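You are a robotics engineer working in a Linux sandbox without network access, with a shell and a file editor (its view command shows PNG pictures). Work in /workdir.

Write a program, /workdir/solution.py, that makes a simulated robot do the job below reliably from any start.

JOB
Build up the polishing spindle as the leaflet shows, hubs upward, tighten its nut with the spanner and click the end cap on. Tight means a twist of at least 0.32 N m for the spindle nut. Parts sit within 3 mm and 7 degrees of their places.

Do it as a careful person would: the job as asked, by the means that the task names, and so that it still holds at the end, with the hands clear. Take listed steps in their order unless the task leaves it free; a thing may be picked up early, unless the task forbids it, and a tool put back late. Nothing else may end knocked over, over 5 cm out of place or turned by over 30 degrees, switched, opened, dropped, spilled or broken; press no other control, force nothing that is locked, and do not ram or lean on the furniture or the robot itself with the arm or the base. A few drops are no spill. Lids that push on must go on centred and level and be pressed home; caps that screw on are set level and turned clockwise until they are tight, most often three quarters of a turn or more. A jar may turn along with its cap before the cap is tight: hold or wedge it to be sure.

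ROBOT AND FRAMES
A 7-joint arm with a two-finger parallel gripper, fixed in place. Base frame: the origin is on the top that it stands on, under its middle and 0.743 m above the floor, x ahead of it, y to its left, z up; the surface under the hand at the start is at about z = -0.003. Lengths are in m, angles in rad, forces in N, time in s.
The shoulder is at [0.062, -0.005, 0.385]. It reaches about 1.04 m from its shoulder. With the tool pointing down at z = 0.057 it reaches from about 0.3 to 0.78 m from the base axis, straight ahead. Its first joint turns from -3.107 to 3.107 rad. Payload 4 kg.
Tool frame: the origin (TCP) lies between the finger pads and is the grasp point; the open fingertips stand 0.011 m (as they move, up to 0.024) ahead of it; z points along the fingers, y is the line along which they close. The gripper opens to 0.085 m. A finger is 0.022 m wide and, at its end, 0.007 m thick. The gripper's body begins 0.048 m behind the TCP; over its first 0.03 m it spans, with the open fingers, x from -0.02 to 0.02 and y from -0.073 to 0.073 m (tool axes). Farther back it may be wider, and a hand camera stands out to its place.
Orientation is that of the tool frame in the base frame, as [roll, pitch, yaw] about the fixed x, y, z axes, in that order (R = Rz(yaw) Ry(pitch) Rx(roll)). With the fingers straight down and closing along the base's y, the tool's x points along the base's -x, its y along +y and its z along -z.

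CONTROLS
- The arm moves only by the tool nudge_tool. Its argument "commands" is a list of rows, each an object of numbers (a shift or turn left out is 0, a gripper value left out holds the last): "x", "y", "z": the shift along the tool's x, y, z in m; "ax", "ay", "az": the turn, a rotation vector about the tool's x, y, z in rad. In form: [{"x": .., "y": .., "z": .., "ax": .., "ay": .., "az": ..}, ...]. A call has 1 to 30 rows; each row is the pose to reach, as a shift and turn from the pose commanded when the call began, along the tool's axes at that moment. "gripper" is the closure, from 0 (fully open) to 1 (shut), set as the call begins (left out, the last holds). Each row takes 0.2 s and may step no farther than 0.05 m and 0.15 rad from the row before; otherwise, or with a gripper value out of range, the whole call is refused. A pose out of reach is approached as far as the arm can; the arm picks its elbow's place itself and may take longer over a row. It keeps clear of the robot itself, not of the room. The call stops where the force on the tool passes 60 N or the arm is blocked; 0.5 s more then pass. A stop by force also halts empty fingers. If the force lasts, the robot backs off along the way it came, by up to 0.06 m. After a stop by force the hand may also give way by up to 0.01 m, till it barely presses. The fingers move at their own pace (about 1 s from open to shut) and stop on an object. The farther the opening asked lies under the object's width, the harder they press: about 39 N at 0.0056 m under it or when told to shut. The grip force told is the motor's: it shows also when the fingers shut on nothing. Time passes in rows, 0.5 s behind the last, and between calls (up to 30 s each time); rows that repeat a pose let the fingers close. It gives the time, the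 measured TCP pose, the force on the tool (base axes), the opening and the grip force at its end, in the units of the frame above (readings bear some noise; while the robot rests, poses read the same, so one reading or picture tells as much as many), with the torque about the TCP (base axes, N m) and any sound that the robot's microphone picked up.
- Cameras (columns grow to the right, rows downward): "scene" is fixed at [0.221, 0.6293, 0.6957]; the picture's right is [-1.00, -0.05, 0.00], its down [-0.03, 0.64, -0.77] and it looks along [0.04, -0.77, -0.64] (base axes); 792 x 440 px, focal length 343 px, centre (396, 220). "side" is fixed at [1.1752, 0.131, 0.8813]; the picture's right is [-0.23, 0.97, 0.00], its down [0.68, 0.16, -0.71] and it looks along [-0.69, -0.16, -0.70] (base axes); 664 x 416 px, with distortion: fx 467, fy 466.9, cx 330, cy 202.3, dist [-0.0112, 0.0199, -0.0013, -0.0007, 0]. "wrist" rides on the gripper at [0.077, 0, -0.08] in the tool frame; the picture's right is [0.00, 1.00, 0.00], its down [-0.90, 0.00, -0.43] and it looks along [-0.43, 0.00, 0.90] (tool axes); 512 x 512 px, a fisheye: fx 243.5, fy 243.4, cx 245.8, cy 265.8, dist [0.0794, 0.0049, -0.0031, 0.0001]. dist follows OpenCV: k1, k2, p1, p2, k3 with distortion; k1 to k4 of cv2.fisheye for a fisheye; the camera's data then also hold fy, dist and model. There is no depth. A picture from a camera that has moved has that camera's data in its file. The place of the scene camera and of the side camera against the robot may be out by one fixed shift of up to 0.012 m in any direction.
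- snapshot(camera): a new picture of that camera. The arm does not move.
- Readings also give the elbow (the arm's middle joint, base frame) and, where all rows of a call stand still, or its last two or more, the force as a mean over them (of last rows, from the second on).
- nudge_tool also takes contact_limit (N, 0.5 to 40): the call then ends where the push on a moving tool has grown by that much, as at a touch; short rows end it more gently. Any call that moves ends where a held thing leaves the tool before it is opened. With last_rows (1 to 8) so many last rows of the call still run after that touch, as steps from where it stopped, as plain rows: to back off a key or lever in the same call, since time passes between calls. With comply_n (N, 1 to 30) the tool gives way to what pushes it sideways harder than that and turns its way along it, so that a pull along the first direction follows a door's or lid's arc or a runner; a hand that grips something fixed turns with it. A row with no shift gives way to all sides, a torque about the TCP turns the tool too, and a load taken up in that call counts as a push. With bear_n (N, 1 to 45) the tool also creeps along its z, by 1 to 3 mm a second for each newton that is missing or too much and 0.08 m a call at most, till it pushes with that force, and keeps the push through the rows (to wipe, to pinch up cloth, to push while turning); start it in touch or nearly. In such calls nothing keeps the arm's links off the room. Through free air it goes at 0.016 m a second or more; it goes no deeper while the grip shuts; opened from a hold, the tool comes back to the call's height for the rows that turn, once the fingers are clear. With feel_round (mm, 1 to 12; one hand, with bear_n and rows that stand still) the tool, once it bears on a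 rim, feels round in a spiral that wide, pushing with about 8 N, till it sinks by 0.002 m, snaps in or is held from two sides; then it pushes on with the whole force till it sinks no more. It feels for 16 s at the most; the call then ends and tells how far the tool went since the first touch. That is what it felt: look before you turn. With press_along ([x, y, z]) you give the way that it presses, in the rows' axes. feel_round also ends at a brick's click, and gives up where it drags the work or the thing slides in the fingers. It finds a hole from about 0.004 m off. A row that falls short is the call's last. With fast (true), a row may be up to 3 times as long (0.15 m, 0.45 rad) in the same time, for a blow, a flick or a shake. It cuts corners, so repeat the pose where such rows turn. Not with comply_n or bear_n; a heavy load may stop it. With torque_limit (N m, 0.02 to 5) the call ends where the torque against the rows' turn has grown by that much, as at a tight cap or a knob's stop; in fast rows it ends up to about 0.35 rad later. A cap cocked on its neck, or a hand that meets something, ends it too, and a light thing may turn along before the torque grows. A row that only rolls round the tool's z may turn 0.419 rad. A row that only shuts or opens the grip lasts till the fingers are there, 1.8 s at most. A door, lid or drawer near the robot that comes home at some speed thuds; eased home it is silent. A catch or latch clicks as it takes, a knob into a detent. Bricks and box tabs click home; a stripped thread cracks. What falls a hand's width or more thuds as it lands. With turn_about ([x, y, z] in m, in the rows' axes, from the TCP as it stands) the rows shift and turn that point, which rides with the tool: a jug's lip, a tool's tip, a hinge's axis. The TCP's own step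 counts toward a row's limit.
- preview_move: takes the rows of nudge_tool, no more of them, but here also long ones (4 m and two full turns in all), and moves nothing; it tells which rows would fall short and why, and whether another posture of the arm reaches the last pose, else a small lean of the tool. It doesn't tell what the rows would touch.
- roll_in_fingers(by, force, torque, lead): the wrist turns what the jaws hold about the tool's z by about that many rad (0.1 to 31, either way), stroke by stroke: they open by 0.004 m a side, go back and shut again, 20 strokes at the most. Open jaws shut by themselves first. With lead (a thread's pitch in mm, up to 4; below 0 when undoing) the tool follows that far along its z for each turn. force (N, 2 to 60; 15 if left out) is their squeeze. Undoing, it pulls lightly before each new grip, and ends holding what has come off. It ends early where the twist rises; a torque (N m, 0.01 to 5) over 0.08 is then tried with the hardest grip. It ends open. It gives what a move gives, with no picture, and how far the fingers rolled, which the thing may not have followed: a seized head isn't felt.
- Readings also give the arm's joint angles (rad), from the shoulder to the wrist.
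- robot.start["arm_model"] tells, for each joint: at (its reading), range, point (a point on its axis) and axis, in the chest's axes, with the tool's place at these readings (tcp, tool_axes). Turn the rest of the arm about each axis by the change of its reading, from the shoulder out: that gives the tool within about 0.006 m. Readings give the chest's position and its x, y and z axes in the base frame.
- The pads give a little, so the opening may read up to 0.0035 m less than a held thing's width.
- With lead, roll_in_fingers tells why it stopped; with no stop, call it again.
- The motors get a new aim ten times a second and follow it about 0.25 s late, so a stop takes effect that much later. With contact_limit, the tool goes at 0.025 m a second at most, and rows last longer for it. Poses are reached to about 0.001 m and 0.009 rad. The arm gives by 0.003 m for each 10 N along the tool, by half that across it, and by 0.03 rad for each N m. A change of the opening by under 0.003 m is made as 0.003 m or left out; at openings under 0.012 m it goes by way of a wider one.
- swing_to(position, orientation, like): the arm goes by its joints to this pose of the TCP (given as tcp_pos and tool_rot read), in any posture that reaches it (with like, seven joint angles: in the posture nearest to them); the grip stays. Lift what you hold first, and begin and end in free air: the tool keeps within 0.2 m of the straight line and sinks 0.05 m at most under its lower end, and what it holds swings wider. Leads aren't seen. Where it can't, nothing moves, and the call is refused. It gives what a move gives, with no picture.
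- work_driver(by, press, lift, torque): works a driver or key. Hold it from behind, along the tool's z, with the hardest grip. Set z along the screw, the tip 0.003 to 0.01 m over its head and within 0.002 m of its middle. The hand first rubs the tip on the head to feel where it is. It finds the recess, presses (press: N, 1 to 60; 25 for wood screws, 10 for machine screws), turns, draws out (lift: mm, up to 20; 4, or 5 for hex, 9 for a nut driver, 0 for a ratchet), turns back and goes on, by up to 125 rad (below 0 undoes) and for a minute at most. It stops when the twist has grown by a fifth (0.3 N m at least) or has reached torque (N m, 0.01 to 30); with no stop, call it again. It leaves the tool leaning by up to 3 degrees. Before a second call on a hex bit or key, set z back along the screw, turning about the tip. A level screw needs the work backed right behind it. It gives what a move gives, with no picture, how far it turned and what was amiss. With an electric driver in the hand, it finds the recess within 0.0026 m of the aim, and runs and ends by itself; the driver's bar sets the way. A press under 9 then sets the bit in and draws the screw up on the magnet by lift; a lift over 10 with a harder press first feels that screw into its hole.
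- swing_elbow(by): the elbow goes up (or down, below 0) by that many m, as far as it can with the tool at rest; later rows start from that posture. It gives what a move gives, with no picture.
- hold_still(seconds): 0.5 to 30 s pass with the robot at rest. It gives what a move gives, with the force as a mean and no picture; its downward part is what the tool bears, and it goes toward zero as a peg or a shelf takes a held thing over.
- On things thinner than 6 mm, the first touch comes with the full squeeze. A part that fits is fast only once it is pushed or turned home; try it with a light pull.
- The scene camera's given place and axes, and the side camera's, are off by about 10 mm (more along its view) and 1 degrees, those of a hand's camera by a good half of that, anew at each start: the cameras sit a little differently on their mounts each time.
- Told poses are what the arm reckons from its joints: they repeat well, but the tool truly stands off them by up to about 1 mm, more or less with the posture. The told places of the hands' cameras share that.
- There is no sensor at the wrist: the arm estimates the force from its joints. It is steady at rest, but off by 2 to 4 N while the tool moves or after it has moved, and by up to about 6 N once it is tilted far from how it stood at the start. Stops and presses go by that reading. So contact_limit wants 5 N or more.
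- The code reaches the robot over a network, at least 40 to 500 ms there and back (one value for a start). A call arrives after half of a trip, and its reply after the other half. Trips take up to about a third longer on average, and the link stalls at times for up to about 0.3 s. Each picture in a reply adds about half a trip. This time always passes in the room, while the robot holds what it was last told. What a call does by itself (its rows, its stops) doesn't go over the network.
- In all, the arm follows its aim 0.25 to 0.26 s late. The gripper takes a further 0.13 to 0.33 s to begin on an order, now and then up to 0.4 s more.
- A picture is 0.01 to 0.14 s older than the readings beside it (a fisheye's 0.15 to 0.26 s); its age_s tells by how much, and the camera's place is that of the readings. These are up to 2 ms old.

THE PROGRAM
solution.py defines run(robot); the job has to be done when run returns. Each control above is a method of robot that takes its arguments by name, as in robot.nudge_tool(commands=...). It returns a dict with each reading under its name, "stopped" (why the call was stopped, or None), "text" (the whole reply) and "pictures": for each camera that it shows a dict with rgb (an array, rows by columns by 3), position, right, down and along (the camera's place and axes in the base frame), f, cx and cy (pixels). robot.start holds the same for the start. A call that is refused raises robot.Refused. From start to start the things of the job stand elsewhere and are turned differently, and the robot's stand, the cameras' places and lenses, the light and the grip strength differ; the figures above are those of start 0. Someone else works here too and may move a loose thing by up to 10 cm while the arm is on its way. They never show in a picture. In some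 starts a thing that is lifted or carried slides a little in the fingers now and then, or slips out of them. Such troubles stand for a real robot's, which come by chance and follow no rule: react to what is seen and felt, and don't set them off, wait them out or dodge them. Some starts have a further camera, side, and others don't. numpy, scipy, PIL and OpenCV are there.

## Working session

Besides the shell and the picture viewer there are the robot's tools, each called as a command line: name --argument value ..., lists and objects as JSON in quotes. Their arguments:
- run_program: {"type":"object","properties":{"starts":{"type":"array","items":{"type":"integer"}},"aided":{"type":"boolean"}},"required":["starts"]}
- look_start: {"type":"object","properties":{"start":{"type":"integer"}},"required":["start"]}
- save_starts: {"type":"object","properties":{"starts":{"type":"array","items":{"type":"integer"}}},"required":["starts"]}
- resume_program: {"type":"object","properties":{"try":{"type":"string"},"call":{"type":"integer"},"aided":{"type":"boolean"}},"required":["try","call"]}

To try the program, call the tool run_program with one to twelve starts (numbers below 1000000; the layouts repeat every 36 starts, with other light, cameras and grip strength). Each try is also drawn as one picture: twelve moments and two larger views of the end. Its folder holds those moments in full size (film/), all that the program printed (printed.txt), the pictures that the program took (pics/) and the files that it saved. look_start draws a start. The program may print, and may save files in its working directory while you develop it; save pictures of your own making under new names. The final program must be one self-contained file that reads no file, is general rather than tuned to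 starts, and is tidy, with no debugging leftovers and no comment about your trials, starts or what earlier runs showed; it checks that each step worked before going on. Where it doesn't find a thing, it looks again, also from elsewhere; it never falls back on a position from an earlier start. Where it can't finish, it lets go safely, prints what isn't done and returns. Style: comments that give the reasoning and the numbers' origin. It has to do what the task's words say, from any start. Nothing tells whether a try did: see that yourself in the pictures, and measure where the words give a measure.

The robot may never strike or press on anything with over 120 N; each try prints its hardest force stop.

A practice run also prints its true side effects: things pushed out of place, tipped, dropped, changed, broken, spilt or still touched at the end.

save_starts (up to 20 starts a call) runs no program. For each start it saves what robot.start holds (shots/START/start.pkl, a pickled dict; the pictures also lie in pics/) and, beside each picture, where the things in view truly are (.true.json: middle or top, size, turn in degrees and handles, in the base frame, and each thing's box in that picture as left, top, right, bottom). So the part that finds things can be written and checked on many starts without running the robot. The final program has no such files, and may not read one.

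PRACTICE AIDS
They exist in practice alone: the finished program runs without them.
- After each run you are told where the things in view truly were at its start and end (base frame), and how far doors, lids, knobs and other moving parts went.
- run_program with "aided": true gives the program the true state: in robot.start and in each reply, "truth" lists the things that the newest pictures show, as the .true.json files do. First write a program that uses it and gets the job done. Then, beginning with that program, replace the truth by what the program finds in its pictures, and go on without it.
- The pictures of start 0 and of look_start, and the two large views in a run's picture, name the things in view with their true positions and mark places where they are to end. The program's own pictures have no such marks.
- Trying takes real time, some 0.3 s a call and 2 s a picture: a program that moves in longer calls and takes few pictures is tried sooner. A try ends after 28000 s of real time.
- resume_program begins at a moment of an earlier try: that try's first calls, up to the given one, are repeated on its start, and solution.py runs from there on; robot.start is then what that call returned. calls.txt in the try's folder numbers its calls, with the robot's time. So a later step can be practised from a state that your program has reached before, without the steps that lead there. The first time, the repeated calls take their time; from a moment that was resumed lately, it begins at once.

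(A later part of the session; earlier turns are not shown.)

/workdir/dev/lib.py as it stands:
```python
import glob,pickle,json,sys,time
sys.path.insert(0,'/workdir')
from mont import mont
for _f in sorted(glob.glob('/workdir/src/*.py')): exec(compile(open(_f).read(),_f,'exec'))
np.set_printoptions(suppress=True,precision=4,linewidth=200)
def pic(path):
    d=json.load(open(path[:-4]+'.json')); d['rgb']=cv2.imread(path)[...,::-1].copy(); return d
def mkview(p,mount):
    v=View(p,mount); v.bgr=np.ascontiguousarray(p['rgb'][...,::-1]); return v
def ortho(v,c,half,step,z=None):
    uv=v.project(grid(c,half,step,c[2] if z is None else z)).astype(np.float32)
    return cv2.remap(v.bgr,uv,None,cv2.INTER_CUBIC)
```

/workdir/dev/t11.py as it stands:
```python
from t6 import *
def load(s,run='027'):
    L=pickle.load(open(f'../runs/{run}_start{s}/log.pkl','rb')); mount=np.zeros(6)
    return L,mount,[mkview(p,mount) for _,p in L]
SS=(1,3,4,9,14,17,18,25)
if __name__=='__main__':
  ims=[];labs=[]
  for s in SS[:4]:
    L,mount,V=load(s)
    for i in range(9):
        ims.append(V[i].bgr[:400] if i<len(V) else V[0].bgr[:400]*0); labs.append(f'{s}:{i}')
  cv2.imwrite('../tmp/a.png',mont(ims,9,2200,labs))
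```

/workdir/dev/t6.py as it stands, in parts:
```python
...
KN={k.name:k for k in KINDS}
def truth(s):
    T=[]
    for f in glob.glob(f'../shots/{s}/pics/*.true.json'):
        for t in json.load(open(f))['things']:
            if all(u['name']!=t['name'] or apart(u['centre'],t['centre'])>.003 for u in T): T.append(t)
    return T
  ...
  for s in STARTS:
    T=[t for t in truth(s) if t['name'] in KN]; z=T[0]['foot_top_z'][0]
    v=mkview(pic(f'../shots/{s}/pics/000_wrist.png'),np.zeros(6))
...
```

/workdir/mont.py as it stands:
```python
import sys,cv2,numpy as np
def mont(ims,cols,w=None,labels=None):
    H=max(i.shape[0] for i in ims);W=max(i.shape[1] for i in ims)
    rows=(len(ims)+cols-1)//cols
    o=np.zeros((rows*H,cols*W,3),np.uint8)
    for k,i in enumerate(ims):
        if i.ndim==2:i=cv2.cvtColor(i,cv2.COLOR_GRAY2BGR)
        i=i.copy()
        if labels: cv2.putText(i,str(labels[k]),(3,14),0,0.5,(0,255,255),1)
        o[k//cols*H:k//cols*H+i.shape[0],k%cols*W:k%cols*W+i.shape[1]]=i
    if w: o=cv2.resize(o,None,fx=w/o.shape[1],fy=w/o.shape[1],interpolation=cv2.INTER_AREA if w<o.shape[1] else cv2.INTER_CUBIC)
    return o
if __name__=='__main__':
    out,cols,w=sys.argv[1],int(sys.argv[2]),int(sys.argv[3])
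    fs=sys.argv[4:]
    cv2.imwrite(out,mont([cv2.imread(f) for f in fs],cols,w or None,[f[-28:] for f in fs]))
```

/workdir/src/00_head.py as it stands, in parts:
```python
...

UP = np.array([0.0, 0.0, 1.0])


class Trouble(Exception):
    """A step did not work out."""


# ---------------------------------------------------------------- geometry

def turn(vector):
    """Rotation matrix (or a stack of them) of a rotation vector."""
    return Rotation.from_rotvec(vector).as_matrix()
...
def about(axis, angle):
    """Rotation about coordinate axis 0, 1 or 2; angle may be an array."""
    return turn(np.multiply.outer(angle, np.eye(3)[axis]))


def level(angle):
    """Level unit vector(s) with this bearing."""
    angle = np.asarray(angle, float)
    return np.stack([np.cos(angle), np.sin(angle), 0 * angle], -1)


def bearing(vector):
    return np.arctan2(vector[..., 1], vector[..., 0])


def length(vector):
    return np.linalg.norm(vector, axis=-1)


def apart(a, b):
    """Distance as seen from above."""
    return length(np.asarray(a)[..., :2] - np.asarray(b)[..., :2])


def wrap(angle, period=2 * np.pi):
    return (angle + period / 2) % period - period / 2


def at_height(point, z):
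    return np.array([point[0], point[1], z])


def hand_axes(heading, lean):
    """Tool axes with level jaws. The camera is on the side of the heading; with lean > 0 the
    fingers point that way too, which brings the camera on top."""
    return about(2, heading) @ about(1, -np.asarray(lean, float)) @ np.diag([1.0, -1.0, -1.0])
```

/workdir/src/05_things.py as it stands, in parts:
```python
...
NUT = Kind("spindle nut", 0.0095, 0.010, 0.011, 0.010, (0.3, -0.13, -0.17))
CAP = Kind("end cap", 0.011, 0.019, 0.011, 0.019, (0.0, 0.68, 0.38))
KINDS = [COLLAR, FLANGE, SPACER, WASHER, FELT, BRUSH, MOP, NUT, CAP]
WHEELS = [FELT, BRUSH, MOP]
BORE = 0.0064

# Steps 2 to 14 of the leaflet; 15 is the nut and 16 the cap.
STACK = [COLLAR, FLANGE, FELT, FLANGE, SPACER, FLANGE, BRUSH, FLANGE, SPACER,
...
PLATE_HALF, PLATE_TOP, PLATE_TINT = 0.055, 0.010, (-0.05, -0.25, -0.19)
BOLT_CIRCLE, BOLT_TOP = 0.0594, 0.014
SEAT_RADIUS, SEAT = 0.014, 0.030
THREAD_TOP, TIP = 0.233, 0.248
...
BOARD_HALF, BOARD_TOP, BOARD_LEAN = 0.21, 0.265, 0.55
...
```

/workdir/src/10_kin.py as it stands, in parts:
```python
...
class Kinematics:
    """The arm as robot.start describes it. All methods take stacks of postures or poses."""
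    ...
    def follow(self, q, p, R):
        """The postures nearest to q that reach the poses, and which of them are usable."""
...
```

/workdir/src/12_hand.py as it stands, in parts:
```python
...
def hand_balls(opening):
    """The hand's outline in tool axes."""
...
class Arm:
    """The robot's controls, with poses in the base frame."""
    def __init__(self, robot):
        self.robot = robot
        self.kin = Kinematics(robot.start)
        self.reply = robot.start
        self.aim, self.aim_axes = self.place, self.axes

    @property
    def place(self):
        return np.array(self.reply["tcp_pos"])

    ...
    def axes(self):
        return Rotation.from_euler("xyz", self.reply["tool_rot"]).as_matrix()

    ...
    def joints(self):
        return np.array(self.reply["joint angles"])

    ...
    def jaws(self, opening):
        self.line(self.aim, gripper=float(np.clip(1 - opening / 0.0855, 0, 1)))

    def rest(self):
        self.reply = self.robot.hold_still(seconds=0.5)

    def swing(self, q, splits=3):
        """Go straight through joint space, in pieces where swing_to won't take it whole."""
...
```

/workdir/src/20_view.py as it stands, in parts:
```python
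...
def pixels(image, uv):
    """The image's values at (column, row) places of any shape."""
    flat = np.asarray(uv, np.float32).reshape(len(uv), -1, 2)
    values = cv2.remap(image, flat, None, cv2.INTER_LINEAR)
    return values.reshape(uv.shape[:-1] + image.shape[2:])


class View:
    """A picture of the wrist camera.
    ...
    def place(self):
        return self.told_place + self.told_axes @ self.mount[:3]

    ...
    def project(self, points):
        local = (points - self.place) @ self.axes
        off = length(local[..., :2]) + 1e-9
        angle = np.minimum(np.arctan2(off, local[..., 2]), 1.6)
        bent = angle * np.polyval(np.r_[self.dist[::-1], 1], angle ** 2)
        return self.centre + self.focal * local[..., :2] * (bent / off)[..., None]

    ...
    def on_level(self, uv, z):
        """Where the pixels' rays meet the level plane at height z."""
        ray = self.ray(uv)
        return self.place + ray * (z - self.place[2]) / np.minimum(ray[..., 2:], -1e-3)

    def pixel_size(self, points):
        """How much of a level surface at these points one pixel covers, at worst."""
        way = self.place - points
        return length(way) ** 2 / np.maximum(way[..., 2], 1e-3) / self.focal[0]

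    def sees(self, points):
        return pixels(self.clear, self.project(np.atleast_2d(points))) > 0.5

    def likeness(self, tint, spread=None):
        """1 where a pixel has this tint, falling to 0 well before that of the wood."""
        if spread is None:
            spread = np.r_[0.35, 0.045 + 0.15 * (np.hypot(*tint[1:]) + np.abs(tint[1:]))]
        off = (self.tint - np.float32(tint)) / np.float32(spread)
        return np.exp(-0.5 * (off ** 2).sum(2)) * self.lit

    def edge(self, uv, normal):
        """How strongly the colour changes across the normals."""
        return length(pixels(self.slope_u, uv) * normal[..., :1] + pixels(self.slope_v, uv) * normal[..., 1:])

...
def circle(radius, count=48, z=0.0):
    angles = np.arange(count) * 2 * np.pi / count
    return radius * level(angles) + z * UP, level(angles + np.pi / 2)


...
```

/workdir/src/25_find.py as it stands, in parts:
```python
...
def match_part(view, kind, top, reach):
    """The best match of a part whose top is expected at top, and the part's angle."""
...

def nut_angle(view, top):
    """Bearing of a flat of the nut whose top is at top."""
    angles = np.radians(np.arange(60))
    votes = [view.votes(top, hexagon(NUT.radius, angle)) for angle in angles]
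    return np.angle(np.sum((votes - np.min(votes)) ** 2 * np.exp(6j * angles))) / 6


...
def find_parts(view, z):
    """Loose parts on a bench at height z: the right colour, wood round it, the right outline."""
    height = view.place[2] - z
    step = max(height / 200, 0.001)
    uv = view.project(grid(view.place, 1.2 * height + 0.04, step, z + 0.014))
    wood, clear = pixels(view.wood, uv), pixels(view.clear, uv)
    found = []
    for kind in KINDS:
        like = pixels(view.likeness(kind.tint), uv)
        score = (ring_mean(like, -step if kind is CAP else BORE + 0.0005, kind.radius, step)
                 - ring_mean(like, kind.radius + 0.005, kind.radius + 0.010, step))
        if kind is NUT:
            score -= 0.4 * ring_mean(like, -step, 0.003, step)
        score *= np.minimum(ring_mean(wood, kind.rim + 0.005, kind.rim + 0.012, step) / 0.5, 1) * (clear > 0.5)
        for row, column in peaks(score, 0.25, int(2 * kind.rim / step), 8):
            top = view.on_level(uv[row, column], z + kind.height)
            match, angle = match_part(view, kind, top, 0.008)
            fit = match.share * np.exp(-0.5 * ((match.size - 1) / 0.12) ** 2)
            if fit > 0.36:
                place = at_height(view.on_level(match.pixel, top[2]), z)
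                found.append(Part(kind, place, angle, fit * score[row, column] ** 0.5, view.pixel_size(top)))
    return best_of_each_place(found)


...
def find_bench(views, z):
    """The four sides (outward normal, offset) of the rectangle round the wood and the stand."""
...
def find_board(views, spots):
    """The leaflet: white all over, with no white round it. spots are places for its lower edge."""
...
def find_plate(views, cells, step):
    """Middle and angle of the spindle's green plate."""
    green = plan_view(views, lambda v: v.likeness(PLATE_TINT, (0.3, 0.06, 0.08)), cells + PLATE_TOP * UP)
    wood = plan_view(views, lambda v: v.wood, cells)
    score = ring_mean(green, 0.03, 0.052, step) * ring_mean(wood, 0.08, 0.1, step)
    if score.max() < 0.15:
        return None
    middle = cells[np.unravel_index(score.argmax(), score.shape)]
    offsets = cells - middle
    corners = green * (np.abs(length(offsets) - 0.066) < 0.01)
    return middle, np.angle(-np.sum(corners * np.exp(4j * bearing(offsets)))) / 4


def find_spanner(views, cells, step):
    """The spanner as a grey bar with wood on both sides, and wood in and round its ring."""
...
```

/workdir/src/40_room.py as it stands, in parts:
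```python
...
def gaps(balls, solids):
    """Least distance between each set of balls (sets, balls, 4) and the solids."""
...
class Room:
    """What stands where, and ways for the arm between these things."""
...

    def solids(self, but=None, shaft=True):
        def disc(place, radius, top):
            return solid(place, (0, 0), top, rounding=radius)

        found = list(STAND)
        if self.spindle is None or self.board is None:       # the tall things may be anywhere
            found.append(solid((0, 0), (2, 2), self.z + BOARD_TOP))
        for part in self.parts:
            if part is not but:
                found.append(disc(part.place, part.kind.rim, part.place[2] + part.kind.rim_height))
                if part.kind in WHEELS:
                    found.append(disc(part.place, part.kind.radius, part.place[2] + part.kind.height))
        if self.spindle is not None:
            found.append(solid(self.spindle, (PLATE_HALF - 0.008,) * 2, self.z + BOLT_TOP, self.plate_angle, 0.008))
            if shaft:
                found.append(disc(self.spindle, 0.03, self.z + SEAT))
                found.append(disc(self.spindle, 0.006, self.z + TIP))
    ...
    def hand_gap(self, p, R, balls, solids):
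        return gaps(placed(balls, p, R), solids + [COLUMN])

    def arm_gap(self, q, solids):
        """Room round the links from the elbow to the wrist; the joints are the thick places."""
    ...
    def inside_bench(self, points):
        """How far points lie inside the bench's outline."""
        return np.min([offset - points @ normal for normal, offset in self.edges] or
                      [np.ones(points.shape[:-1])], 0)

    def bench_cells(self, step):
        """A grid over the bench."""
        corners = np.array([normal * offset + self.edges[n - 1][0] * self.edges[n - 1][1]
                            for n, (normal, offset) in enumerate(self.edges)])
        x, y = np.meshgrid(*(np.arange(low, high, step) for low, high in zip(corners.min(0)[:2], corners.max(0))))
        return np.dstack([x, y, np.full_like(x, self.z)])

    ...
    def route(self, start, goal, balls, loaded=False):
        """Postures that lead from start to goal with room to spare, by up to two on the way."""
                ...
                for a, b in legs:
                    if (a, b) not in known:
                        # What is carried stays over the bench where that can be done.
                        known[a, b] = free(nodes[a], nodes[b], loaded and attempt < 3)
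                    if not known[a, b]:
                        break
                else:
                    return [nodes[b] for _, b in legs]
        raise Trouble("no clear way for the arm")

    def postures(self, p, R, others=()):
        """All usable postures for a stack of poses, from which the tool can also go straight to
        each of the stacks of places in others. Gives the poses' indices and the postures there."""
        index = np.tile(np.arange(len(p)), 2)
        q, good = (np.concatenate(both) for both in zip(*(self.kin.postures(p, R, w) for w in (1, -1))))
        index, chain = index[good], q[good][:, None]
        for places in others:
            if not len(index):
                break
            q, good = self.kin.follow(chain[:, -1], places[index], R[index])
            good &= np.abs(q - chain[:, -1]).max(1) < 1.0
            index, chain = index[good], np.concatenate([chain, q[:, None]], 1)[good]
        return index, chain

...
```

View /workdir/tmp/a.png

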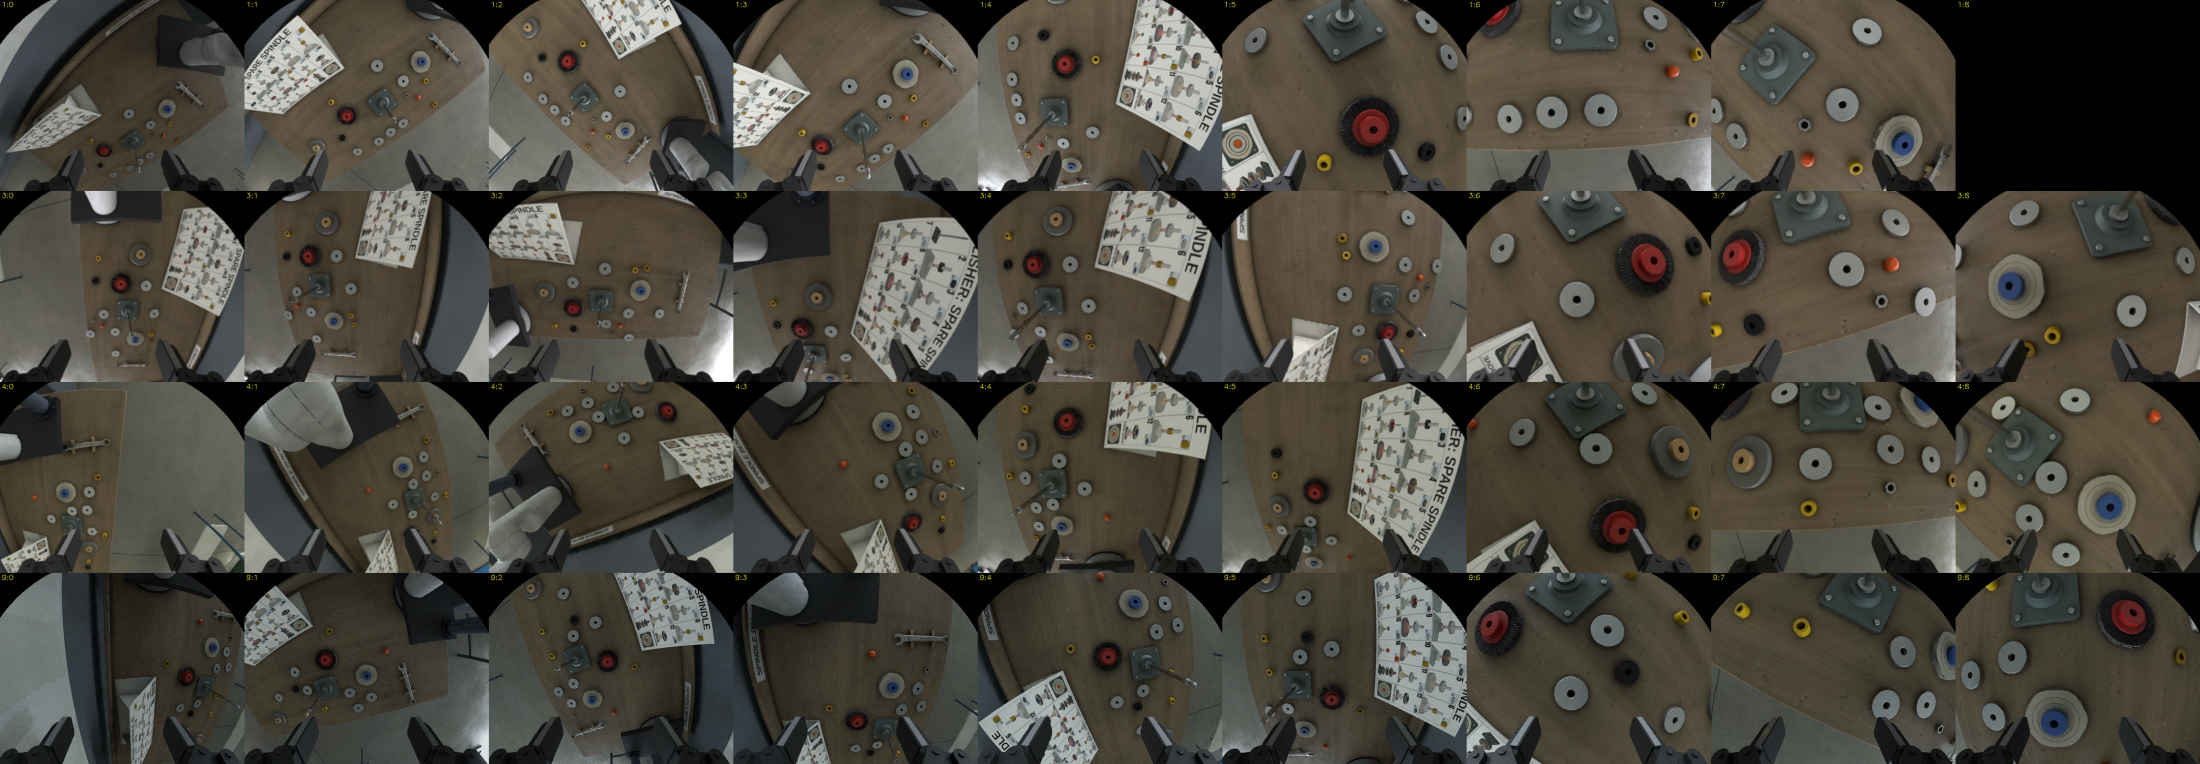

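```bash
cd /workdir/dev; cat > t12.py <<'E'
from t11 import *
def calibrate(V,mount,z):
    seen=[(v,p.kind,v.project(p.place+p.kind.height*UP),p.grain) for v in V for p in find_parts(v,z) if p.kind not in (NUT,CAP) and p.score>.45 and p.grain<.004]
    vi=np.array([V.index(s[0]) for s in seen]); ki=np.array([KINDS.index(s[1]) for s in seen]); uv=np.array([s[2] for s in seen]); g=np.array([s[3] for s in seen]); h=np.array([s[1].height for s in seen])
    def places(x):
        mount[:]=x[:6]
        return np.vstack([v.on_level(uv[vi==n],x[6]+h[vi==n,None]) for n,v in enumerate(V)])[:,:2]
    x=np.r_[mount,z]; x0=np.r_[np.zeros(6),-.005]
    for gate in (.045,.015,.006):
        P=places(x); i,j=np.nonzero((vi[:,None]<vi)&(ki[:,None]==ki)&(length(P[:,None]-P)<gate))
        w=1/np.hypot(.001,.3*np.hypot(g[i],g[j]))
        def res(x):
            P=places(x); return np.r_[((P[i]-P[j])*w[:,None]).ravel(),(x-x0)/.01]
        r=least_squares(res,x,x_scale=.001,loss='soft_l1'); x=r.x
    places(x); return x[6],len(seen),len(i),r.fun.std()
if __name__=='__main__':
  for s in SS:
    L,mount,V=load(s); t0=time.time(); z,*inf=calibrate(V,mount,-.005)
    T=[t for t in truth(s) if t['name'] in KN]; zt=np.mean([t['foot_top_z'][0] for t in T])
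    print(s,mount*1e3,round(z*1e3,1),round(zt*1e3,1),inf,round(time.time()-t0,1))
    F=[p for v in V for p in find_parts(v,z)]
    E=[];bad=[]
    for p in F:
        t=min(T,key=lambda t:apart(t['centre'],p.place))
        if apart(t['centre'],p.place)<.015 and t['name']==p.kind.name: E.append(np.r_[(p.place-t['centre'])[:2]*1e3,p.grain*1e3,T.index(t)])
        else: bad.append((p.kind.name,t['name'] if apart(t['centre'],p.place)<.015 else p.place[:2].round(2),round(p.score,2),round(p.grain*1e3,1)))
    E=np.array(E); n=E[:,2]<2.5; print('   err',E[n,:2].mean(0).round(2),E[n,:2].std(0).round(2),np.bincount(E[:,3].astype(int),minlength=15)); print('   ',bad)
E
python t12.py
```

```text
1 [-4.8178 -1.4949 -0.8336  2.4856 -6.9314  1.3934] -4.3 -2.0 [50, 89, np.float64(0.30132901883260216)] 4.3
   err [-0.17  0.02] [0.67 0.43] [4 7 1 6 4 6 5 5 5 7 5 7 3 6 6]
    [('thrust washer', 'spacer', np.float64(0.34), np.float64(3.5)), ('flange', array([ 0.36, -0.41]), np.float64(0.22), np.float64(2.7)), ('thrust washer', 'spacer', np.float64(0.42), np.float64(2.5)), ('flange', array([-0.06, -0.32]), np.float64(0.28), np.float64(3.9)), ('flange', array([-0.12, -0.24]), np.float64(0.23), np.float64(4.5)), ('brush wheel', array([ 0.59, -0.37]), np.float64(0.19), np.float64(2.5))]
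3 [ 5.6413  1.2135 12.3488 -4.6332 -6.4739  9.0427] -5.7 -2.0 [59, 142, np.float64(0.36844523811641167)] 4.7
   err [ 0.48 -0.81] [0.56 0.57] [7 8 6 4 4 6 7 3 5 8 6 7 4 4 5]
    [('thrust washer', 'spacer', np.float64(0.35), np.float64(3.5))]
4 [ -2.2692   1.7247   1.3358  -0.6594 -11.6482   2.5284] -9.4 -7.0 [65, 169, np.float64(0.3167385736816774)] 4.7
   err [0.12 0.61] [0.39 0.52] [1 8 6 8 3 8 3 6 4 7 5 7 4 3 6]
    [('thrust washer', 'spacer', np.float64(0.35), np.float64(3.5)), ('thrust washer', 'spacer', np.float64(0.39), np.float64(4.1)), ('thrust washer', 'spacer', np.float64(0.29), np.float64(4.4))]
9 [-2.2219  8.5827 13.2974 -3.8539  5.6337 -3.6187] -6.0 -7.0 [65, 159, np.float64(0.3089229043177398)] 4.5
   err [-0.39 -0.01] [0.46 0.59] [6 7 0 7 5 3 8 8 5 7 6 8 7 3 5]
    [('spindle nut', array([0.67, 0.42]), np.float64(0.2), np.float64(3.6)), ('flange', array([ 0.25, -0.2 ]), np.float64(0.3), np.float64(4.0)), ('flange', array([ 0.12, -0.21]), np.float64(0.25), np.float64(4.8))]
14 [-0.856   0.3159 -8.979  -2.6927 -2.2292  0.0047] -9.8 -8.0 [65, 172, np.float64(0.4491339394051715)] 4.7
   err [-0.53  0.87] [0.52 0.51] [5 7 1 9 6 8 5 6 8 8 7 8 6 6 7]
    [('flange', array([ 0.25, -0.21]), np.float64(0.24), np.float64(3.8)), ('brush wheel', array([0.72, 0.23]), np.float64(0.24), np.float64(4.7))]
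17 [-6.6452  2.021   5.0932 -7.2287  8.9346  2.3683] 1.2 -1.0 [55, 121, np.float64(0.43241979357230975)] 4.8
   err [ 0.26 -0.53] [0.58 0.84] [1 5 5 7 3 4 7 6 6 4 6 8 6 6 8]
    [('flange', array([ 0.23, -0.6 ]), np.float64(0.22), np.float64(3.1)), ('spindle nut', array([ 0.17, -0.07]), np.float64(0.21), np.float64(2.6))]
18 [ 5.0362 -3.8892  4.9768  6.7245  7.0043 -3.7106] -6.5 -4.0 [69, 178, np.float64(0.2877886592092541)] 4.6
   err [-0.31 -0.24] [0.52 0.48] [5 7 2 7 3 7 7 6 7 7 7 8 7 3 7]
    []
25 [ 4.208  -4.5858  4.9268  4.9155 -3.0625 17.5118] -2.1 -1.0 [67, 158, np.float64(0.5241527923235038)] 5.2
   err [-0.11 -0.72] [0.82 0.84] [7 8 5 7 5 7 8 7 8 6 6 2 4 2 4]
    [('thrust washer', 'spacer', np.float64(0.23), np.float64(3.2))]
```

```bash
cd /workdir; ls runs/013_start0/pics | head -100 | grep png | tr '\n' ' '
```

```text
000_scene.png 000_side.png 000_wrist.png 001_scene.png 002_side.png 007_wrist.png 019_wrist.png 028_wrist.png 040_wrist.png 049_wrist.png 061_wrist.png 071_wrist.png 083_wrist.png 092_wrist.png 104_wrist.png 116_wrist.png 128_wrist.png 137_wrist.png 149_wrist.png 163_wrist.png 174_wrist.png 183_wrist.png 194_wrist.png 207_wrist.png 217_wrist.png 226_wrist.png 237_wrist.png 249_wrist.png 260_wrist.png 271_wrist.png 282_wrist.png 290_wrist.png 301_wrist.png 304_wrist.png 
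```

```bash
cd /workdir; python - <<'E'
import cv2,sys
from mont import mont
ns=[7,19,28,40,49,61,92,104,116,128,137,149,260,271,282,290,301,304]
cv2.imwrite('tmp/a.png',mont([cv2.imread(f'runs/013_start0/pics/{n:03d}_wrist.png')[130:430,100:400] for n in ns],6,2000,ns))
E
```

```text
(no output)
```

View /workdir/tmp/a.png

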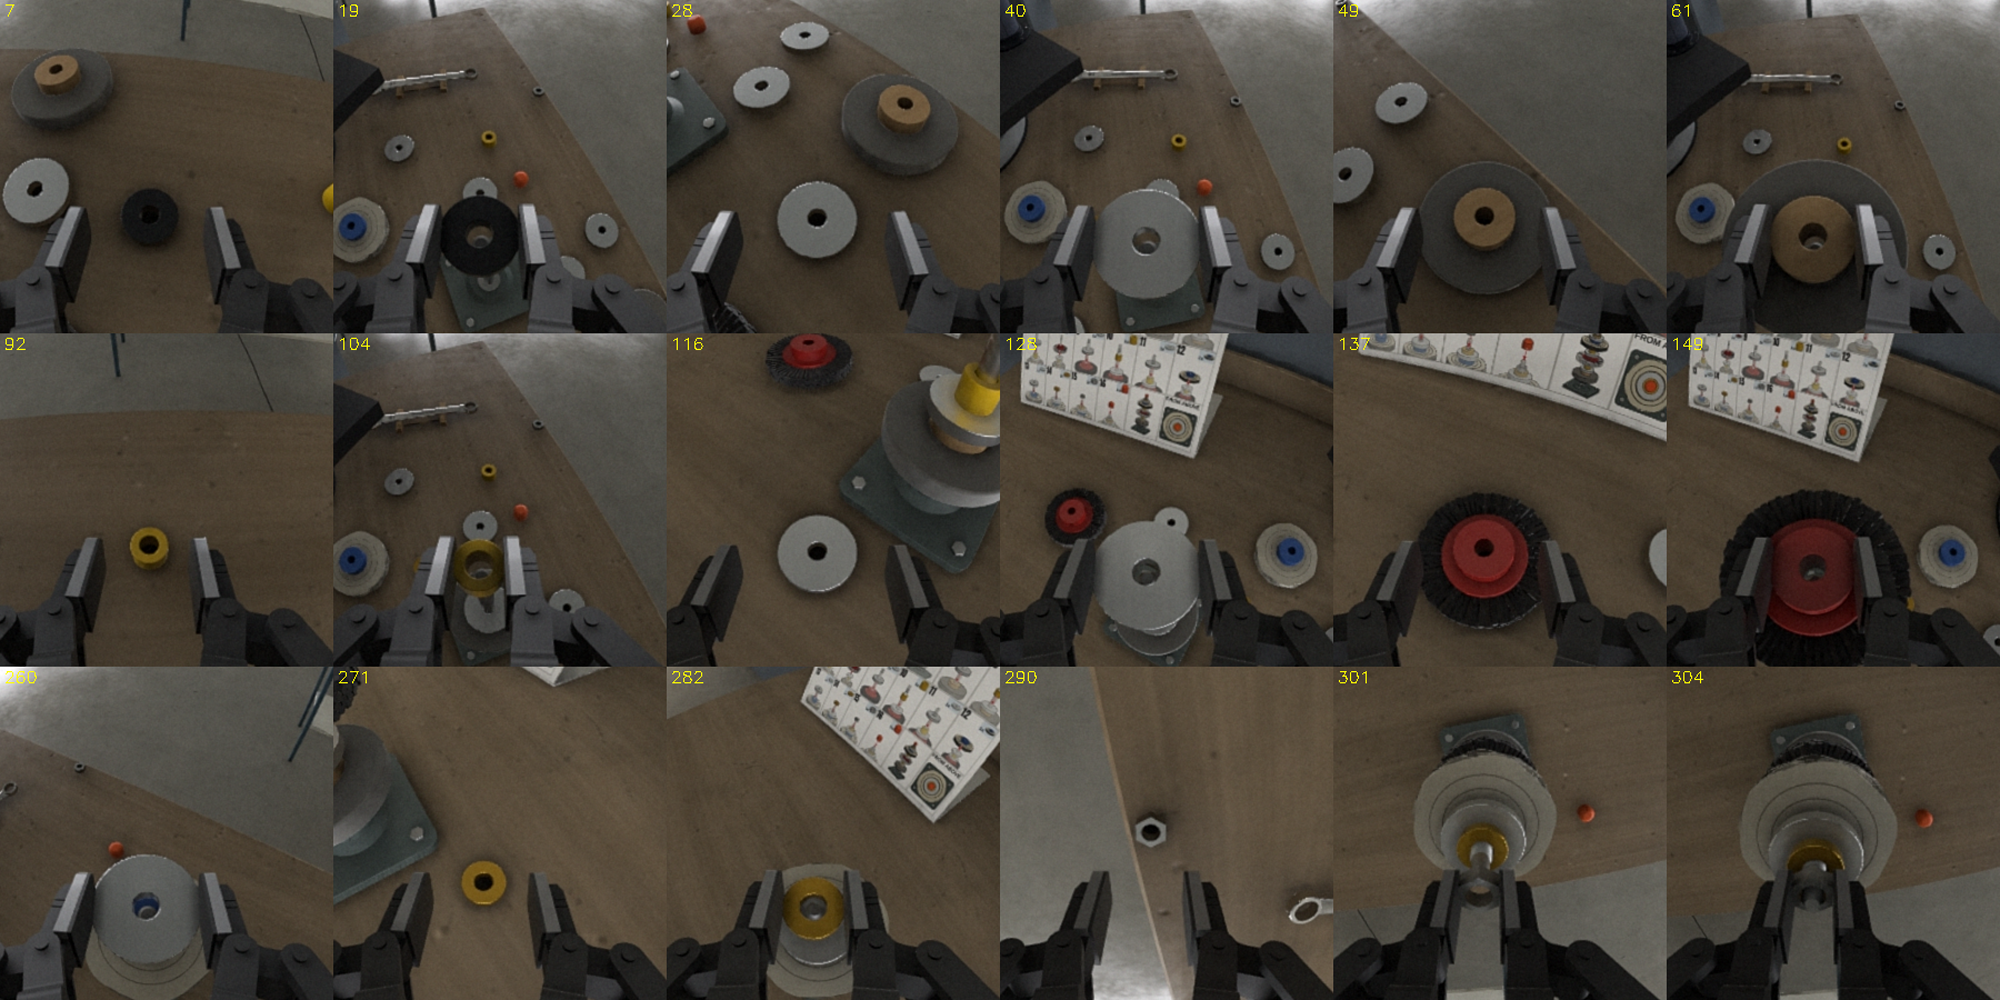

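```bash
cd /workdir/dev; cat > t13.py <<'E'
from t6 import *
for s in range(36):
    T=truth(s); st=pickle.load(open(f'../shots/{s}/start.pkl','rb')); sh=Kinematics(st).shoulder
    print(s,list(st['pictures']),[(t['name'][:8],t['centre'][:2],t['yaw'],round(float(apart(t['centre'],sh)),2)) for t in T if t['name'] not in KN],len([t for t in T if t['name'] in KN]))
print([t for t in T if t['name'] not in KN])
E
python t13.py
```

```text
0 ['scene', 'wrist', 'side'] [] 15
1 ['scene', 'wrist', 'side'] [] 15
2 ['scene', 'wrist', 'side'] [] 15
3 ['scene', 'wrist', 'side'] [] 15
4 ['scene', 'wrist', 'side'] [] 15
5 ['scene', 'wrist', 'side'] [] 15
6 ['scene', 'wrist', 'side'] [] 15
7 ['scene', 'wrist', 'side'] [] 15
8 ['scene', 'wrist', 'side'] [] 15
9 ['scene', 'wrist', 'side'] [] 15
10 ['scene', 'wrist', 'side'] [] 15
11 ['scene', 'wrist', 'side'] [] 15
12 ['scene', 'wrist', 'side'] [] 15
13 ['scene', 'wrist', 'side'] [] 15
14 ['scene', 'wrist', 'side'] [] 15
15 ['scene', 'wrist', 'side'] [] 15
16 ['scene', 'wrist', 'side'] [] 15
17 ['scene', 'wrist', 'side'] [] 15
18 ['scene', 'wrist', 'side'] [] 15
19 ['scene', 'wrist', 'side'] [] 15
20 ['scene', 'wrist', 'side'] [] 15
21 ['scene', 'wrist', 'side'] [] 15
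22 ['scene', 'wrist', 'side'] [] 15
23 ['scene', 'wrist', 'side'] [] 15
24 ['scene', 'wrist', 'side'] [] 15
25 ['scene', 'wrist', 'side'] [('leaflet', [0.326, -0.38], 135.0, 0.46)] 15
26 ['scene', 'wrist', 'side'] [] 15
27 ['scene', 'wrist', 'side'] [] 15
28 ['scene', 'wrist', 'side'] [] 15
29 ['scene', 'wrist', 'side'] [] 15
30 ['scene', 'wrist', 'side'] [] 15
31 ['scene', 'wrist', 'side'] [] 15
32 ['scene', 'wrist', 'side'] [] 15
33 ['scene', 'wrist', 'side'] [] 15
34 ['scene', 'wrist', 'side'] [] 15
35 ['scene', 'wrist', 'side'] [] 15
[]
```

```bash
cd /workdir; python - <<'E'
import re
def sub(f,a,b):
    s=open(f).read(); assert s.count(a)==1,(f,a,s.count(a)); open(f,'w').write(s.replace(a,b))
sub('src/00_head.py','''    """A step did not work out."""

''','''    """A step did not work out."""


class Slipped(Trouble):
    """What the hand held has left it."""

''')
sub('src/12_hand.py','''        self.aim, self.aim_axes = self.place, self.axes
        return self.reply
''','''        self.aim, self.aim_axes = self.place, self.axes
        if "left the tool" in (self.reply["stopped"] or ""):
            raise Slipped("it slipped out of the fingers")
        return self.reply
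''')
s=open('src/40_room.py').read()
i=s.index('    def postures(self, p, R, others=()):')
s=s[:i]+'''    def plans(self, joints, poses, balls, solids, cost=0.0):
        """Ways to go straight through a series of poses, the best first.

        poses is a list of (places, axes), each a stack with one entry for every choice."""
        index = np.tile(np.arange(len(poses[0][0])), 2)
        q, good = map(np.concatenate, zip(*(self.kin.postures(*poses[0], wrist) for wrist in (1, -1))))
        index, chain = index[good], q[good][:, None]
        for p, R in poses[1:]:
            if len(index):
                q, good = self.kin.follow(chain[:, -1], p[index], R[index])
                good &= np.abs(q - chain[:, -1]).max(1) < 1.0
                index, chain = index[good], np.concatenate([chain, q[:, None]], 1)[good]
        if not len(index):
            return []
        hand = np.min([self.hand_gap(p[index], R[index], balls, solids) for p, R in poses], 0)
        arm = np.min([self.arm_gap(q, solids) for q in chain.transpose(1, 0, 2)], 0)
        margin = np.minimum(chain - self.kin.range[:, 0], self.kin.range[:, 1] - chain)
        # Room counts most, then joints away from their ends and from a stretched arm or wrist.
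        total = (300 * np.maximum(0.012 - hand, 0) + 100 * np.maximum(0.03 - arm, 0)
                 + 4 * np.maximum(0.4 - margin, 0).sum(2).max(1)
                 + 3 * np.maximum(0.4 - np.abs(chain[..., [3, 5]]), 0).sum(2).max(1)
                 + 0.3 * np.abs(chain[:, 0] - joints).max(1) + (cost + np.zeros(len(poses[0][0])))[index])
        gap = np.minimum(hand, arm - 0.008)
        return [Plan(index[n], chain[n, 0], gap[n], total[n]) for n in np.argsort(total) if gap[n] > 0.001]

    def in_the_open(self, view, part):
        """Whether a part can lie at this place and be seen there, with nothing tall before it."""
        top = part.place + part.kind.height * UP
        sight = np.column_stack([np.linspace(top, view.place, 60), np.zeros(60)])
        return self.inside_bench(top) > -0.02 and gaps(sight[None], self.solids(parts=False))[0] > 0

    def free_spots(self, near, but=None):
        """Bare places within easy reach; the roomy ones near a point come first."""
        cells = self.bench_cells(0.025).reshape(-1, 3)
        cells = cells[(np.abs(apart(cells, self.kin.shoulder) - 0.48) < 0.17) & (self.inside_bench(cells) > 0.08)]
        room = gaps(np.column_stack([cells, np.zeros(len(cells))])[:, None], self.solids(but))
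        return cells[np.argsort(apart(cells, near) - 8 * np.minimum(room, 0.1))]


# index tells which of the choices it is, posture is where it begins, gap the least room on it.
Plan = namedtuple("Plan", "index posture gap cost")


def travel(arm, room, plans, load=None):
    """Go to the beginning of the first plan that can be got to; load is what the hand holds."""
    balls = hand_balls(arm.opening) if load is None else np.vstack([hand_balls(arm.opening), load])
    for plan in plans[:5]:
        way = room.route(arm.joints, plan.posture, balls, load is not None)
        if way:
            for q in way:
                arm.swing(q)
            return plan
    raise Trouble("there is no clear way for the arm")


'''
open('src/40_room.py','w').write(s)
sub('src/40_room.py','''        raise Trouble("no clear way for the arm")
''','''        return None
''')
sub('src/40_room.py','def solids(self, but=None, shaft=True):','def solids(self, but=None, shaft=True, parts=True):')
sub('src/40_room.py','            if part is not but:','            if parts and part is not but:')
sub('src/25_find.py','''def nut_angle(''','''def quality(match):
    """Near 1 for an outline that is there at the right size."""
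    return match.share * np.exp(-0.5 * ((match.size - 1) / 0.12) ** 2)


def nut_angle(''')
sub('src/25_find.py','''            fit = match.share * np.exp(-0.5 * ((match.size - 1) / 0.12) ** 2)
''','''            fit = quality(match)
''')
E
cat > src/50_eyes.py <<'E'
# ---------------------------------------------------------------- looking round

class Eyes:
    """Looks with the wrist camera and keeps the room's picture of things up to date."""

    def __init__(self, arm, room):
        self.arm, self.room = arm, room
        self.mount = np.zeros(6)
        self.views = [View(arm.robot.start["pictures"]["wrist"], self.mount)]     # of the survey
        self.camera = (self.views[0].told_place - arm.place) @ arm.axes

    def picture(self):
        self.arm.rest()     # a picture is up to 0.26 s old
        return View(self.arm.robot.snapshot(camera="wrist")["pictures"]["wrist"], self.mount)

    def look(self, spot, distance, heading, lean=0.2):
        """A picture of a spot, from as near to this distance, heading and lean as there is room for."""
        arm, room = self.arm, self.room
        if arm.opening < 0.08:
            arm.jaws(OPEN)
        turns, leans, scales = (a.ravel() for a in np.meshgrid(
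            np.radians(np.arange(-180, 180, 20)), [0.2, 0.45, 0.7, 0.9], [0.8, 1, 1.3, 1.7]))
        R = hand_axes(heading + turns, leans)
        # The spot shows between the picture's middle and its upper rim, clear of the fingers.
        sight = about(1, -0.2) @ UP
        p = spot - R @ self.camera - (distance * scales)[:, None] * (R @ sight)
        cost = np.abs(turns) + 2 * np.abs(leans - lean) + 3 * np.abs(scales - 1)
        plans = room.plans(arm.joints, [(p, R)], hand_balls(OPEN) + [0, 0, 0, 0.02], room.solids(), cost)
        travel(arm, room, [plan for plan in plans if p[plan.index, 2] > room.z + 0.05])
        return self.picture()

    # -------- the survey at the beginning

    def survey(self):
        """Look the bench over from high up, then the spindle's plate from close by."""
        arm, room = self.arm, self.room

        def add(*wish):
            try:
                self.views.append(self.look(*wish))
            except Trouble as trouble:
                print(f"One view is left out: {trouble}.")

        heading = bearing(arm.axes[:, 0])
        room.edges = find_bench(self.views, room.z)
        for change in (0, -np.sign(arm.joints[6]) * np.pi / 2):
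            add(room.bench_middle if room.edges else np.array([0.45, 0, room.z]), 0.55, heading + change)
            room.edges = find_bench(self.views, room.z)
        for change in (0, 1.5, 3.0):
            self.find_furniture()
            along, offset = max(room.edges, key=lambda edge: edge[1] - edge[0] @ room.bench_middle)
            half = along * (offset - along @ room.bench_middle)
            for share in (-0.6, -0.2, 0.2, 0.6):
                add(room.bench_middle + share * half, 0.42, bearing(share * half) + change)
            if self.find_furniture():
                break
        else:
            raise Trouble("the spindle or the leaflet is not to be seen")
        self.calibrate()
        heading = bearing(arm.axes[:, 0])
        for n in range(4):
            add(room.spindle, 0.24, heading + n * np.pi / 2, 0.8)
        self.calibrate()

    def find_furniture(self):
        room = self.room
        room.edges = find_bench(self.views, room.z)
        if not room.edges:
            raise Trouble("the bench is not to be seen")
        spots = room.bench_cells(0.03)
        room.board = find_board(self.views, spots[room.inside_bench(spots) > 0.05])
        room.spindle, room.plate_angle = find_plate(self.views, room.bench_cells(0.003), 0.003) or (None, 0.0)
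        if room.board is not None:
            # The wall is behind the long side on which the leaflet stands, and the bench has an
            # upstand there. Beyond its ends there may be a pillar.
            halves = [offset - normal @ room.bench_middle for normal, offset in room.edges]
            back = int(halves[1] < halves[0])
            if (room.board[0] + 0.1 * level(room.board[1]) - room.bench_middle) @ room.edges[back][0] < 0:
                back += 2
            room.walls = [(room.edges[side % 4][0], room.edges[side % 4][1] + beyond)
                          for side, beyond in ((back, -0.04), (back + 1, 0.08), (back + 3, 0.08))]
        return room.board is not None and room.spindle is not None

    def calibrate(self, z_doubt=0.01):
        """Find the camera's mount and the bench's height for which all views put each round part
        at one place. Then take stock of everything anew."""
        room, views = self.room, self.views
        seen = [(n, KINDS.index(part.kind), view.project(part.place + part.kind.height * UP), part.kind.height, part.grain)
                for n, view in enumerate(views) for part in find_parts(view, room.z)
                if part.kind not in (NUT, CAP) and part.score > SURE and part.grain < 0.004]
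        if len(seen) < 12:
            raise Trouble("too few parts are to be seen")
        numbers, kinds, uv, heights, grains = map(np.array, zip(*seen))

        def places(x):
            self.mount[:] = x[:6]
            return np.vstack([view.on_level(uv[numbers == n], x[6] + heights[numbers == n, None])[:, :2]
                              for n, view in enumerate(views)])

        def misfit(x, i, j):
            at = places(x)
            doubt = np.hypot(0.001, 0.3 * np.hypot(grains[i], grains[j]))     # the arm's and the pixels'
            return np.r_[((at[i] - at[j]) / doubt[:, None]).ravel(), x[:6] / 0.01, (x[6] - room.z) / z_doubt]

        x = np.r_[self.mount, room.z]
        for gate in (0.045, 0.015, 0.006):      # like parts lie over 0.05 m apart
            at = places(x)
            pairs = np.nonzero((numbers[:, None] < numbers) & (kinds[:, None] == kinds) & (length(at[:, None] - at) < gate))
            x = least_squares(misfit, x, args=pairs, x_scale=0.001, loss="soft_l1").x
        self.mount[:], room.z = x[:6], x[6]

        self.find_furniture()
        self.find_axis()
        room.spanner = find_spanner(views, room.bench_cells(0.003), 0.003)
        room.parts = []
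        for view in views:
            self.note(view)

    def find_axis(self):
        """The spindle stands in the middle of its plate's four bolts."""
        room = self.room
        if room.spindle is None:
            raise Trouble("the spindle is not to be seen")
        for reach in (0.009, 0.004):
            offsets = BOLT_CIRCLE * level(room.plate_angle + np.pi / 4 + np.arange(4) * np.pi / 2)
            seen = []
            for view in self.views:
                for offset in offsets:
                    bolt = room.spindle + offset + BOLT_TOP * UP
                    if view.sees(bolt)[0] and view.pixel_size(bolt) < 0.002:
                        match = view.match(bolt, circle(BOLT_RADIUS, 24), reach)
                        if quality(match) > 0.55:
                            seen.append((offset, view.on_level(match.pixel, bolt[2]) - bolt, view.pixel_size(bolt)))
            if len(seen) >= 4:
                offset, error, grain = map(np.array, zip(*seen))
                x = least_squares(lambda x: ((error - x[2] * np.cross(UP, offset))[:, :2] - x[:2]).ravel()
                                  / np.repeat(0.7 * grain, 2), np.zeros(3), loss="soft_l1").x
                room.spindle, room.plate_angle = room.spindle + at_height(x, 0), room.plate_angle + x[2]

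    # -------- keeping up with what moves

    def note(self, view):
        """Enter the parts that a picture shows, and strike those where it shows bare wood."""
        room = self.room

        def gone(part):
            points = part.place + circle(0.75 * part.kind.rim, 12, part.kind.rim_height)[0]
            return (view.pixel_size(part.place) < 0.25 * part.kind.radius and view.sees(points).all()
                    and pixels(view.wood, view.project(points)).mean() > 0.8)

        room.parts = [part for part in room.parts if not gone(part)]
        for new in find_parts(view, room.z):
            olds = [old for old in room.parts if apart(old.place, new.place) < max(old.kind.rim, new.kind.rim)]
            # The newer sighting counts unless it is clearly the poorer.
            if (new.score > 0.3 and all(new.score / new.grain > 0.8 * old.score / old.grain for old in olds)
                    and room.in_the_open(view, new)):
                room.parts = [part for part in room.parts if part not in olds] + [new]

    def sweep(self, first_spots):
        """Pictures of these spots, and then of the whole bench, twice over."""
        room = self.room
        cells = room.bench_cells(0.2).reshape(-1, 3)
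        spots = list(first_spots)
        for shift in (0.0, 0.1):
            moved = cells + [shift, shift, 0]
            spots += sorted(moved[room.inside_bench(moved) > 0.02], key=lambda cell: apart(cell, self.arm.place))
        for spot in spots:
            try:
                view = self.look(at_height(spot, room.z), 0.3, bearing(spot) + room.random.uniform(-1.5, 1.5))
            except Trouble:
                continue
            self.note(view)
            yield view

    def top_of_stack(self, view, kind):
        """How far above its seat a part of this kind is on the spindle; None if it isn't."""
        seat = at_height(self.room.spindle, self.room.stack_top + kind.height)
        # Light differs with the height, so only the hue is held to closely.
        like = view.likeness(kind.tint, np.r_[0.8, 0.1 + 0.3 * np.abs(kind.tint[1:])])
        best = (0.3, None)
        for z in np.arange(seat[2], self.room.z + TIP + kind.height, 0.006):
            top = at_height(seat, z)
            if view.sees(top)[0]:
                match, _ = match_part(view, kind, top, 0.003)
                face = view.project(top + circle((kind.radius + BORE) / 2)[0])
                score = quality(match) * np.median(pixels(like, face)) ** 0.5
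                if score > best[0]:
                    ray = view.ray(match.pixel)
                    best = (score, view.place[2] + ray[2] * apart(view.place, seat) / length(ray[:2]) - seat[2])
        return best[1]


E
python - <<'E'
def sub(f,a,b):
    s=open(f).read(); assert s.count(a)==1,(f,a,s.count(a)); open(f,'w').write(s.replace(a,b))
sub('/workdir/src/05_things.py','BOLT_CIRCLE, BOLT_TOP = 0.0594, 0.014','BOLT_CIRCLE, BOLT_RADIUS, BOLT_TOP = 0.0594, 0.0052, 0.014')
sub('/workdir/src/05_things.py','''BORE = 0.0064
''','''BORE = 0.0064
SURE = 0.45        # sightings that score less may be look-alikes
''')
sub('/workdir/src/00_head.py','''UP = np.array([0.0, 0.0, 1.0])
''','''UP = np.array([0.0, 0.0, 1.0])
OPEN = 0.0855      # the jaws' opening at a closure of 0
''')
sub('/workdir/src/12_hand.py','opening / 0.0855','opening / OPEN')
open('/workdir/dev/ed.py','w').write('''def sub(f,a,b):
    import glob
    f,=glob.glob('/workdir/src/%s*'%f); s=open(f).read(); assert s.count(a)==1,(f,a,s.count(a)); open(f,'w').write(s.replace(a,b))
''')
E
cd dev; cat > t14.py <<'E'
from t11 import *
class R:
    def __init__(s,st): s.start=st
def world(s,run='027'):
    L,mount,V=load(s,run); a=Arm(R(L[0][0])); room=Room(a.kin); e=Eyes(a,room); e.mount=mount; e.views=V
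    return L,a,room,e
if __name__=='__main__':
  ims=[]
  for s in SS:
    L,a,room,e=world(s); t0=time.time(); T=[t for t in truth(s) if t['name'] in KN]; room.z=np.mean([t['foot_top_z'][0] for t in T])
    e.calibrate(.0001)
    sp=[t for r,_ in L for t in r['truth'] if t['name']=='spanner'][0]
    er=[(p.kind.name[:3],min(apart(t['centre'],p.place) for t in T if t['name']==p.kind.name)) for p in room.parts]
    print(s,round(time.time()-t0,1),(e.mount*1e3).round(1),room.spindle,len(room.parts),[(n,round(d*1e3)) for n,d in er if d>.002],'minscore %.2f'%min(p.score for p in room.parts),'sp',((room.spanner[0]-sp['centre'])[:2]*1e3).round(),np.degrees(wrap(room.spanner[1]+np.pi-np.radians(sp['yaw']))).round())
    ed,b=room.board; u,w=np.meshgrid(np.linspace(.22,-.22,500),np.linspace(.28,-.01,380)); P=ed+np.dstack([w*BOARD_LEAN,u,w])@about(2,b).T
    n=about(2,b)@[-1,0,.55]; v=max(e.views,key=lambda v:(pixels(v.clear,v.project(P[::40,::40]))*((v.place-P[::40,::40])@n)/length(v.place-P[::40,::40])**2).mean())
    ims.append(cv2.remap(v.bgr,v.project(P).astype(np.float32),None,cv2.INTER_CUBIC))
  cv2.imwrite('../tmp/a.png',mont(ims,4,2000,SS))
E
python t14.py
```

```text
1 11.5 [-4.7 -1.1 -3.3  1.4 -7.   1.4] [ 0.5269 -0.2086 -0.002 ] 15 [] minscore 0.48 sp [-328. -369.] -111.0
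3 12.6 [ 5.6  1.9  8.6 -6.3 -6.4  8.9] [ 0.5337  0.0936 -0.002 ] 15 [('fla', 2)] minscore 0.45 sp [-673. -275.] 92.0
4 13.0 [ -2.3   2.2  -1.2  -1.6 -11.6   2.6] [ 0.4794  0.1697 -0.007 ] 15 [('spa', 2)] minscore 0.51 sp [0. 4.] -1.0
9 12.6 [-2.2  8.4 14.3 -3.4  5.6 -3.6] [ 0.5271  0.3268 -0.007 ] 14 [] minscore 0.52 sp [-1.  4.] -1.0
14 13.2 [ -0.9   0.6 -10.9  -3.6  -2.3  -0.1] [ 0.5372  0.3059 -0.008 ] 15 [('fel', 2)] minscore 0.44 sp [-1.  1.] 0.0
17 12.6 [-6.7  1.5  7.3 -6.6  9.   2.5] [ 0.5342 -0.081  -0.001 ] 15 [('fla', 2)] minscore 0.37 sp [-0. -3.] -2.0
18 12.8 [ 5.1 -3.4  2.4  5.7  7.  -3.6] [ 0.5357  0.239  -0.004 ] 16 [('spa', 13)] minscore 0.31 sp [-1.  1.] 2.0
25 14.7 [ 4.1 -4.2  3.9  4.7 -3.  17.8] [ 0.4715 -0.0162 -0.001 ] 15 [] minscore 0.48 sp [3. 6.] -1.0
```

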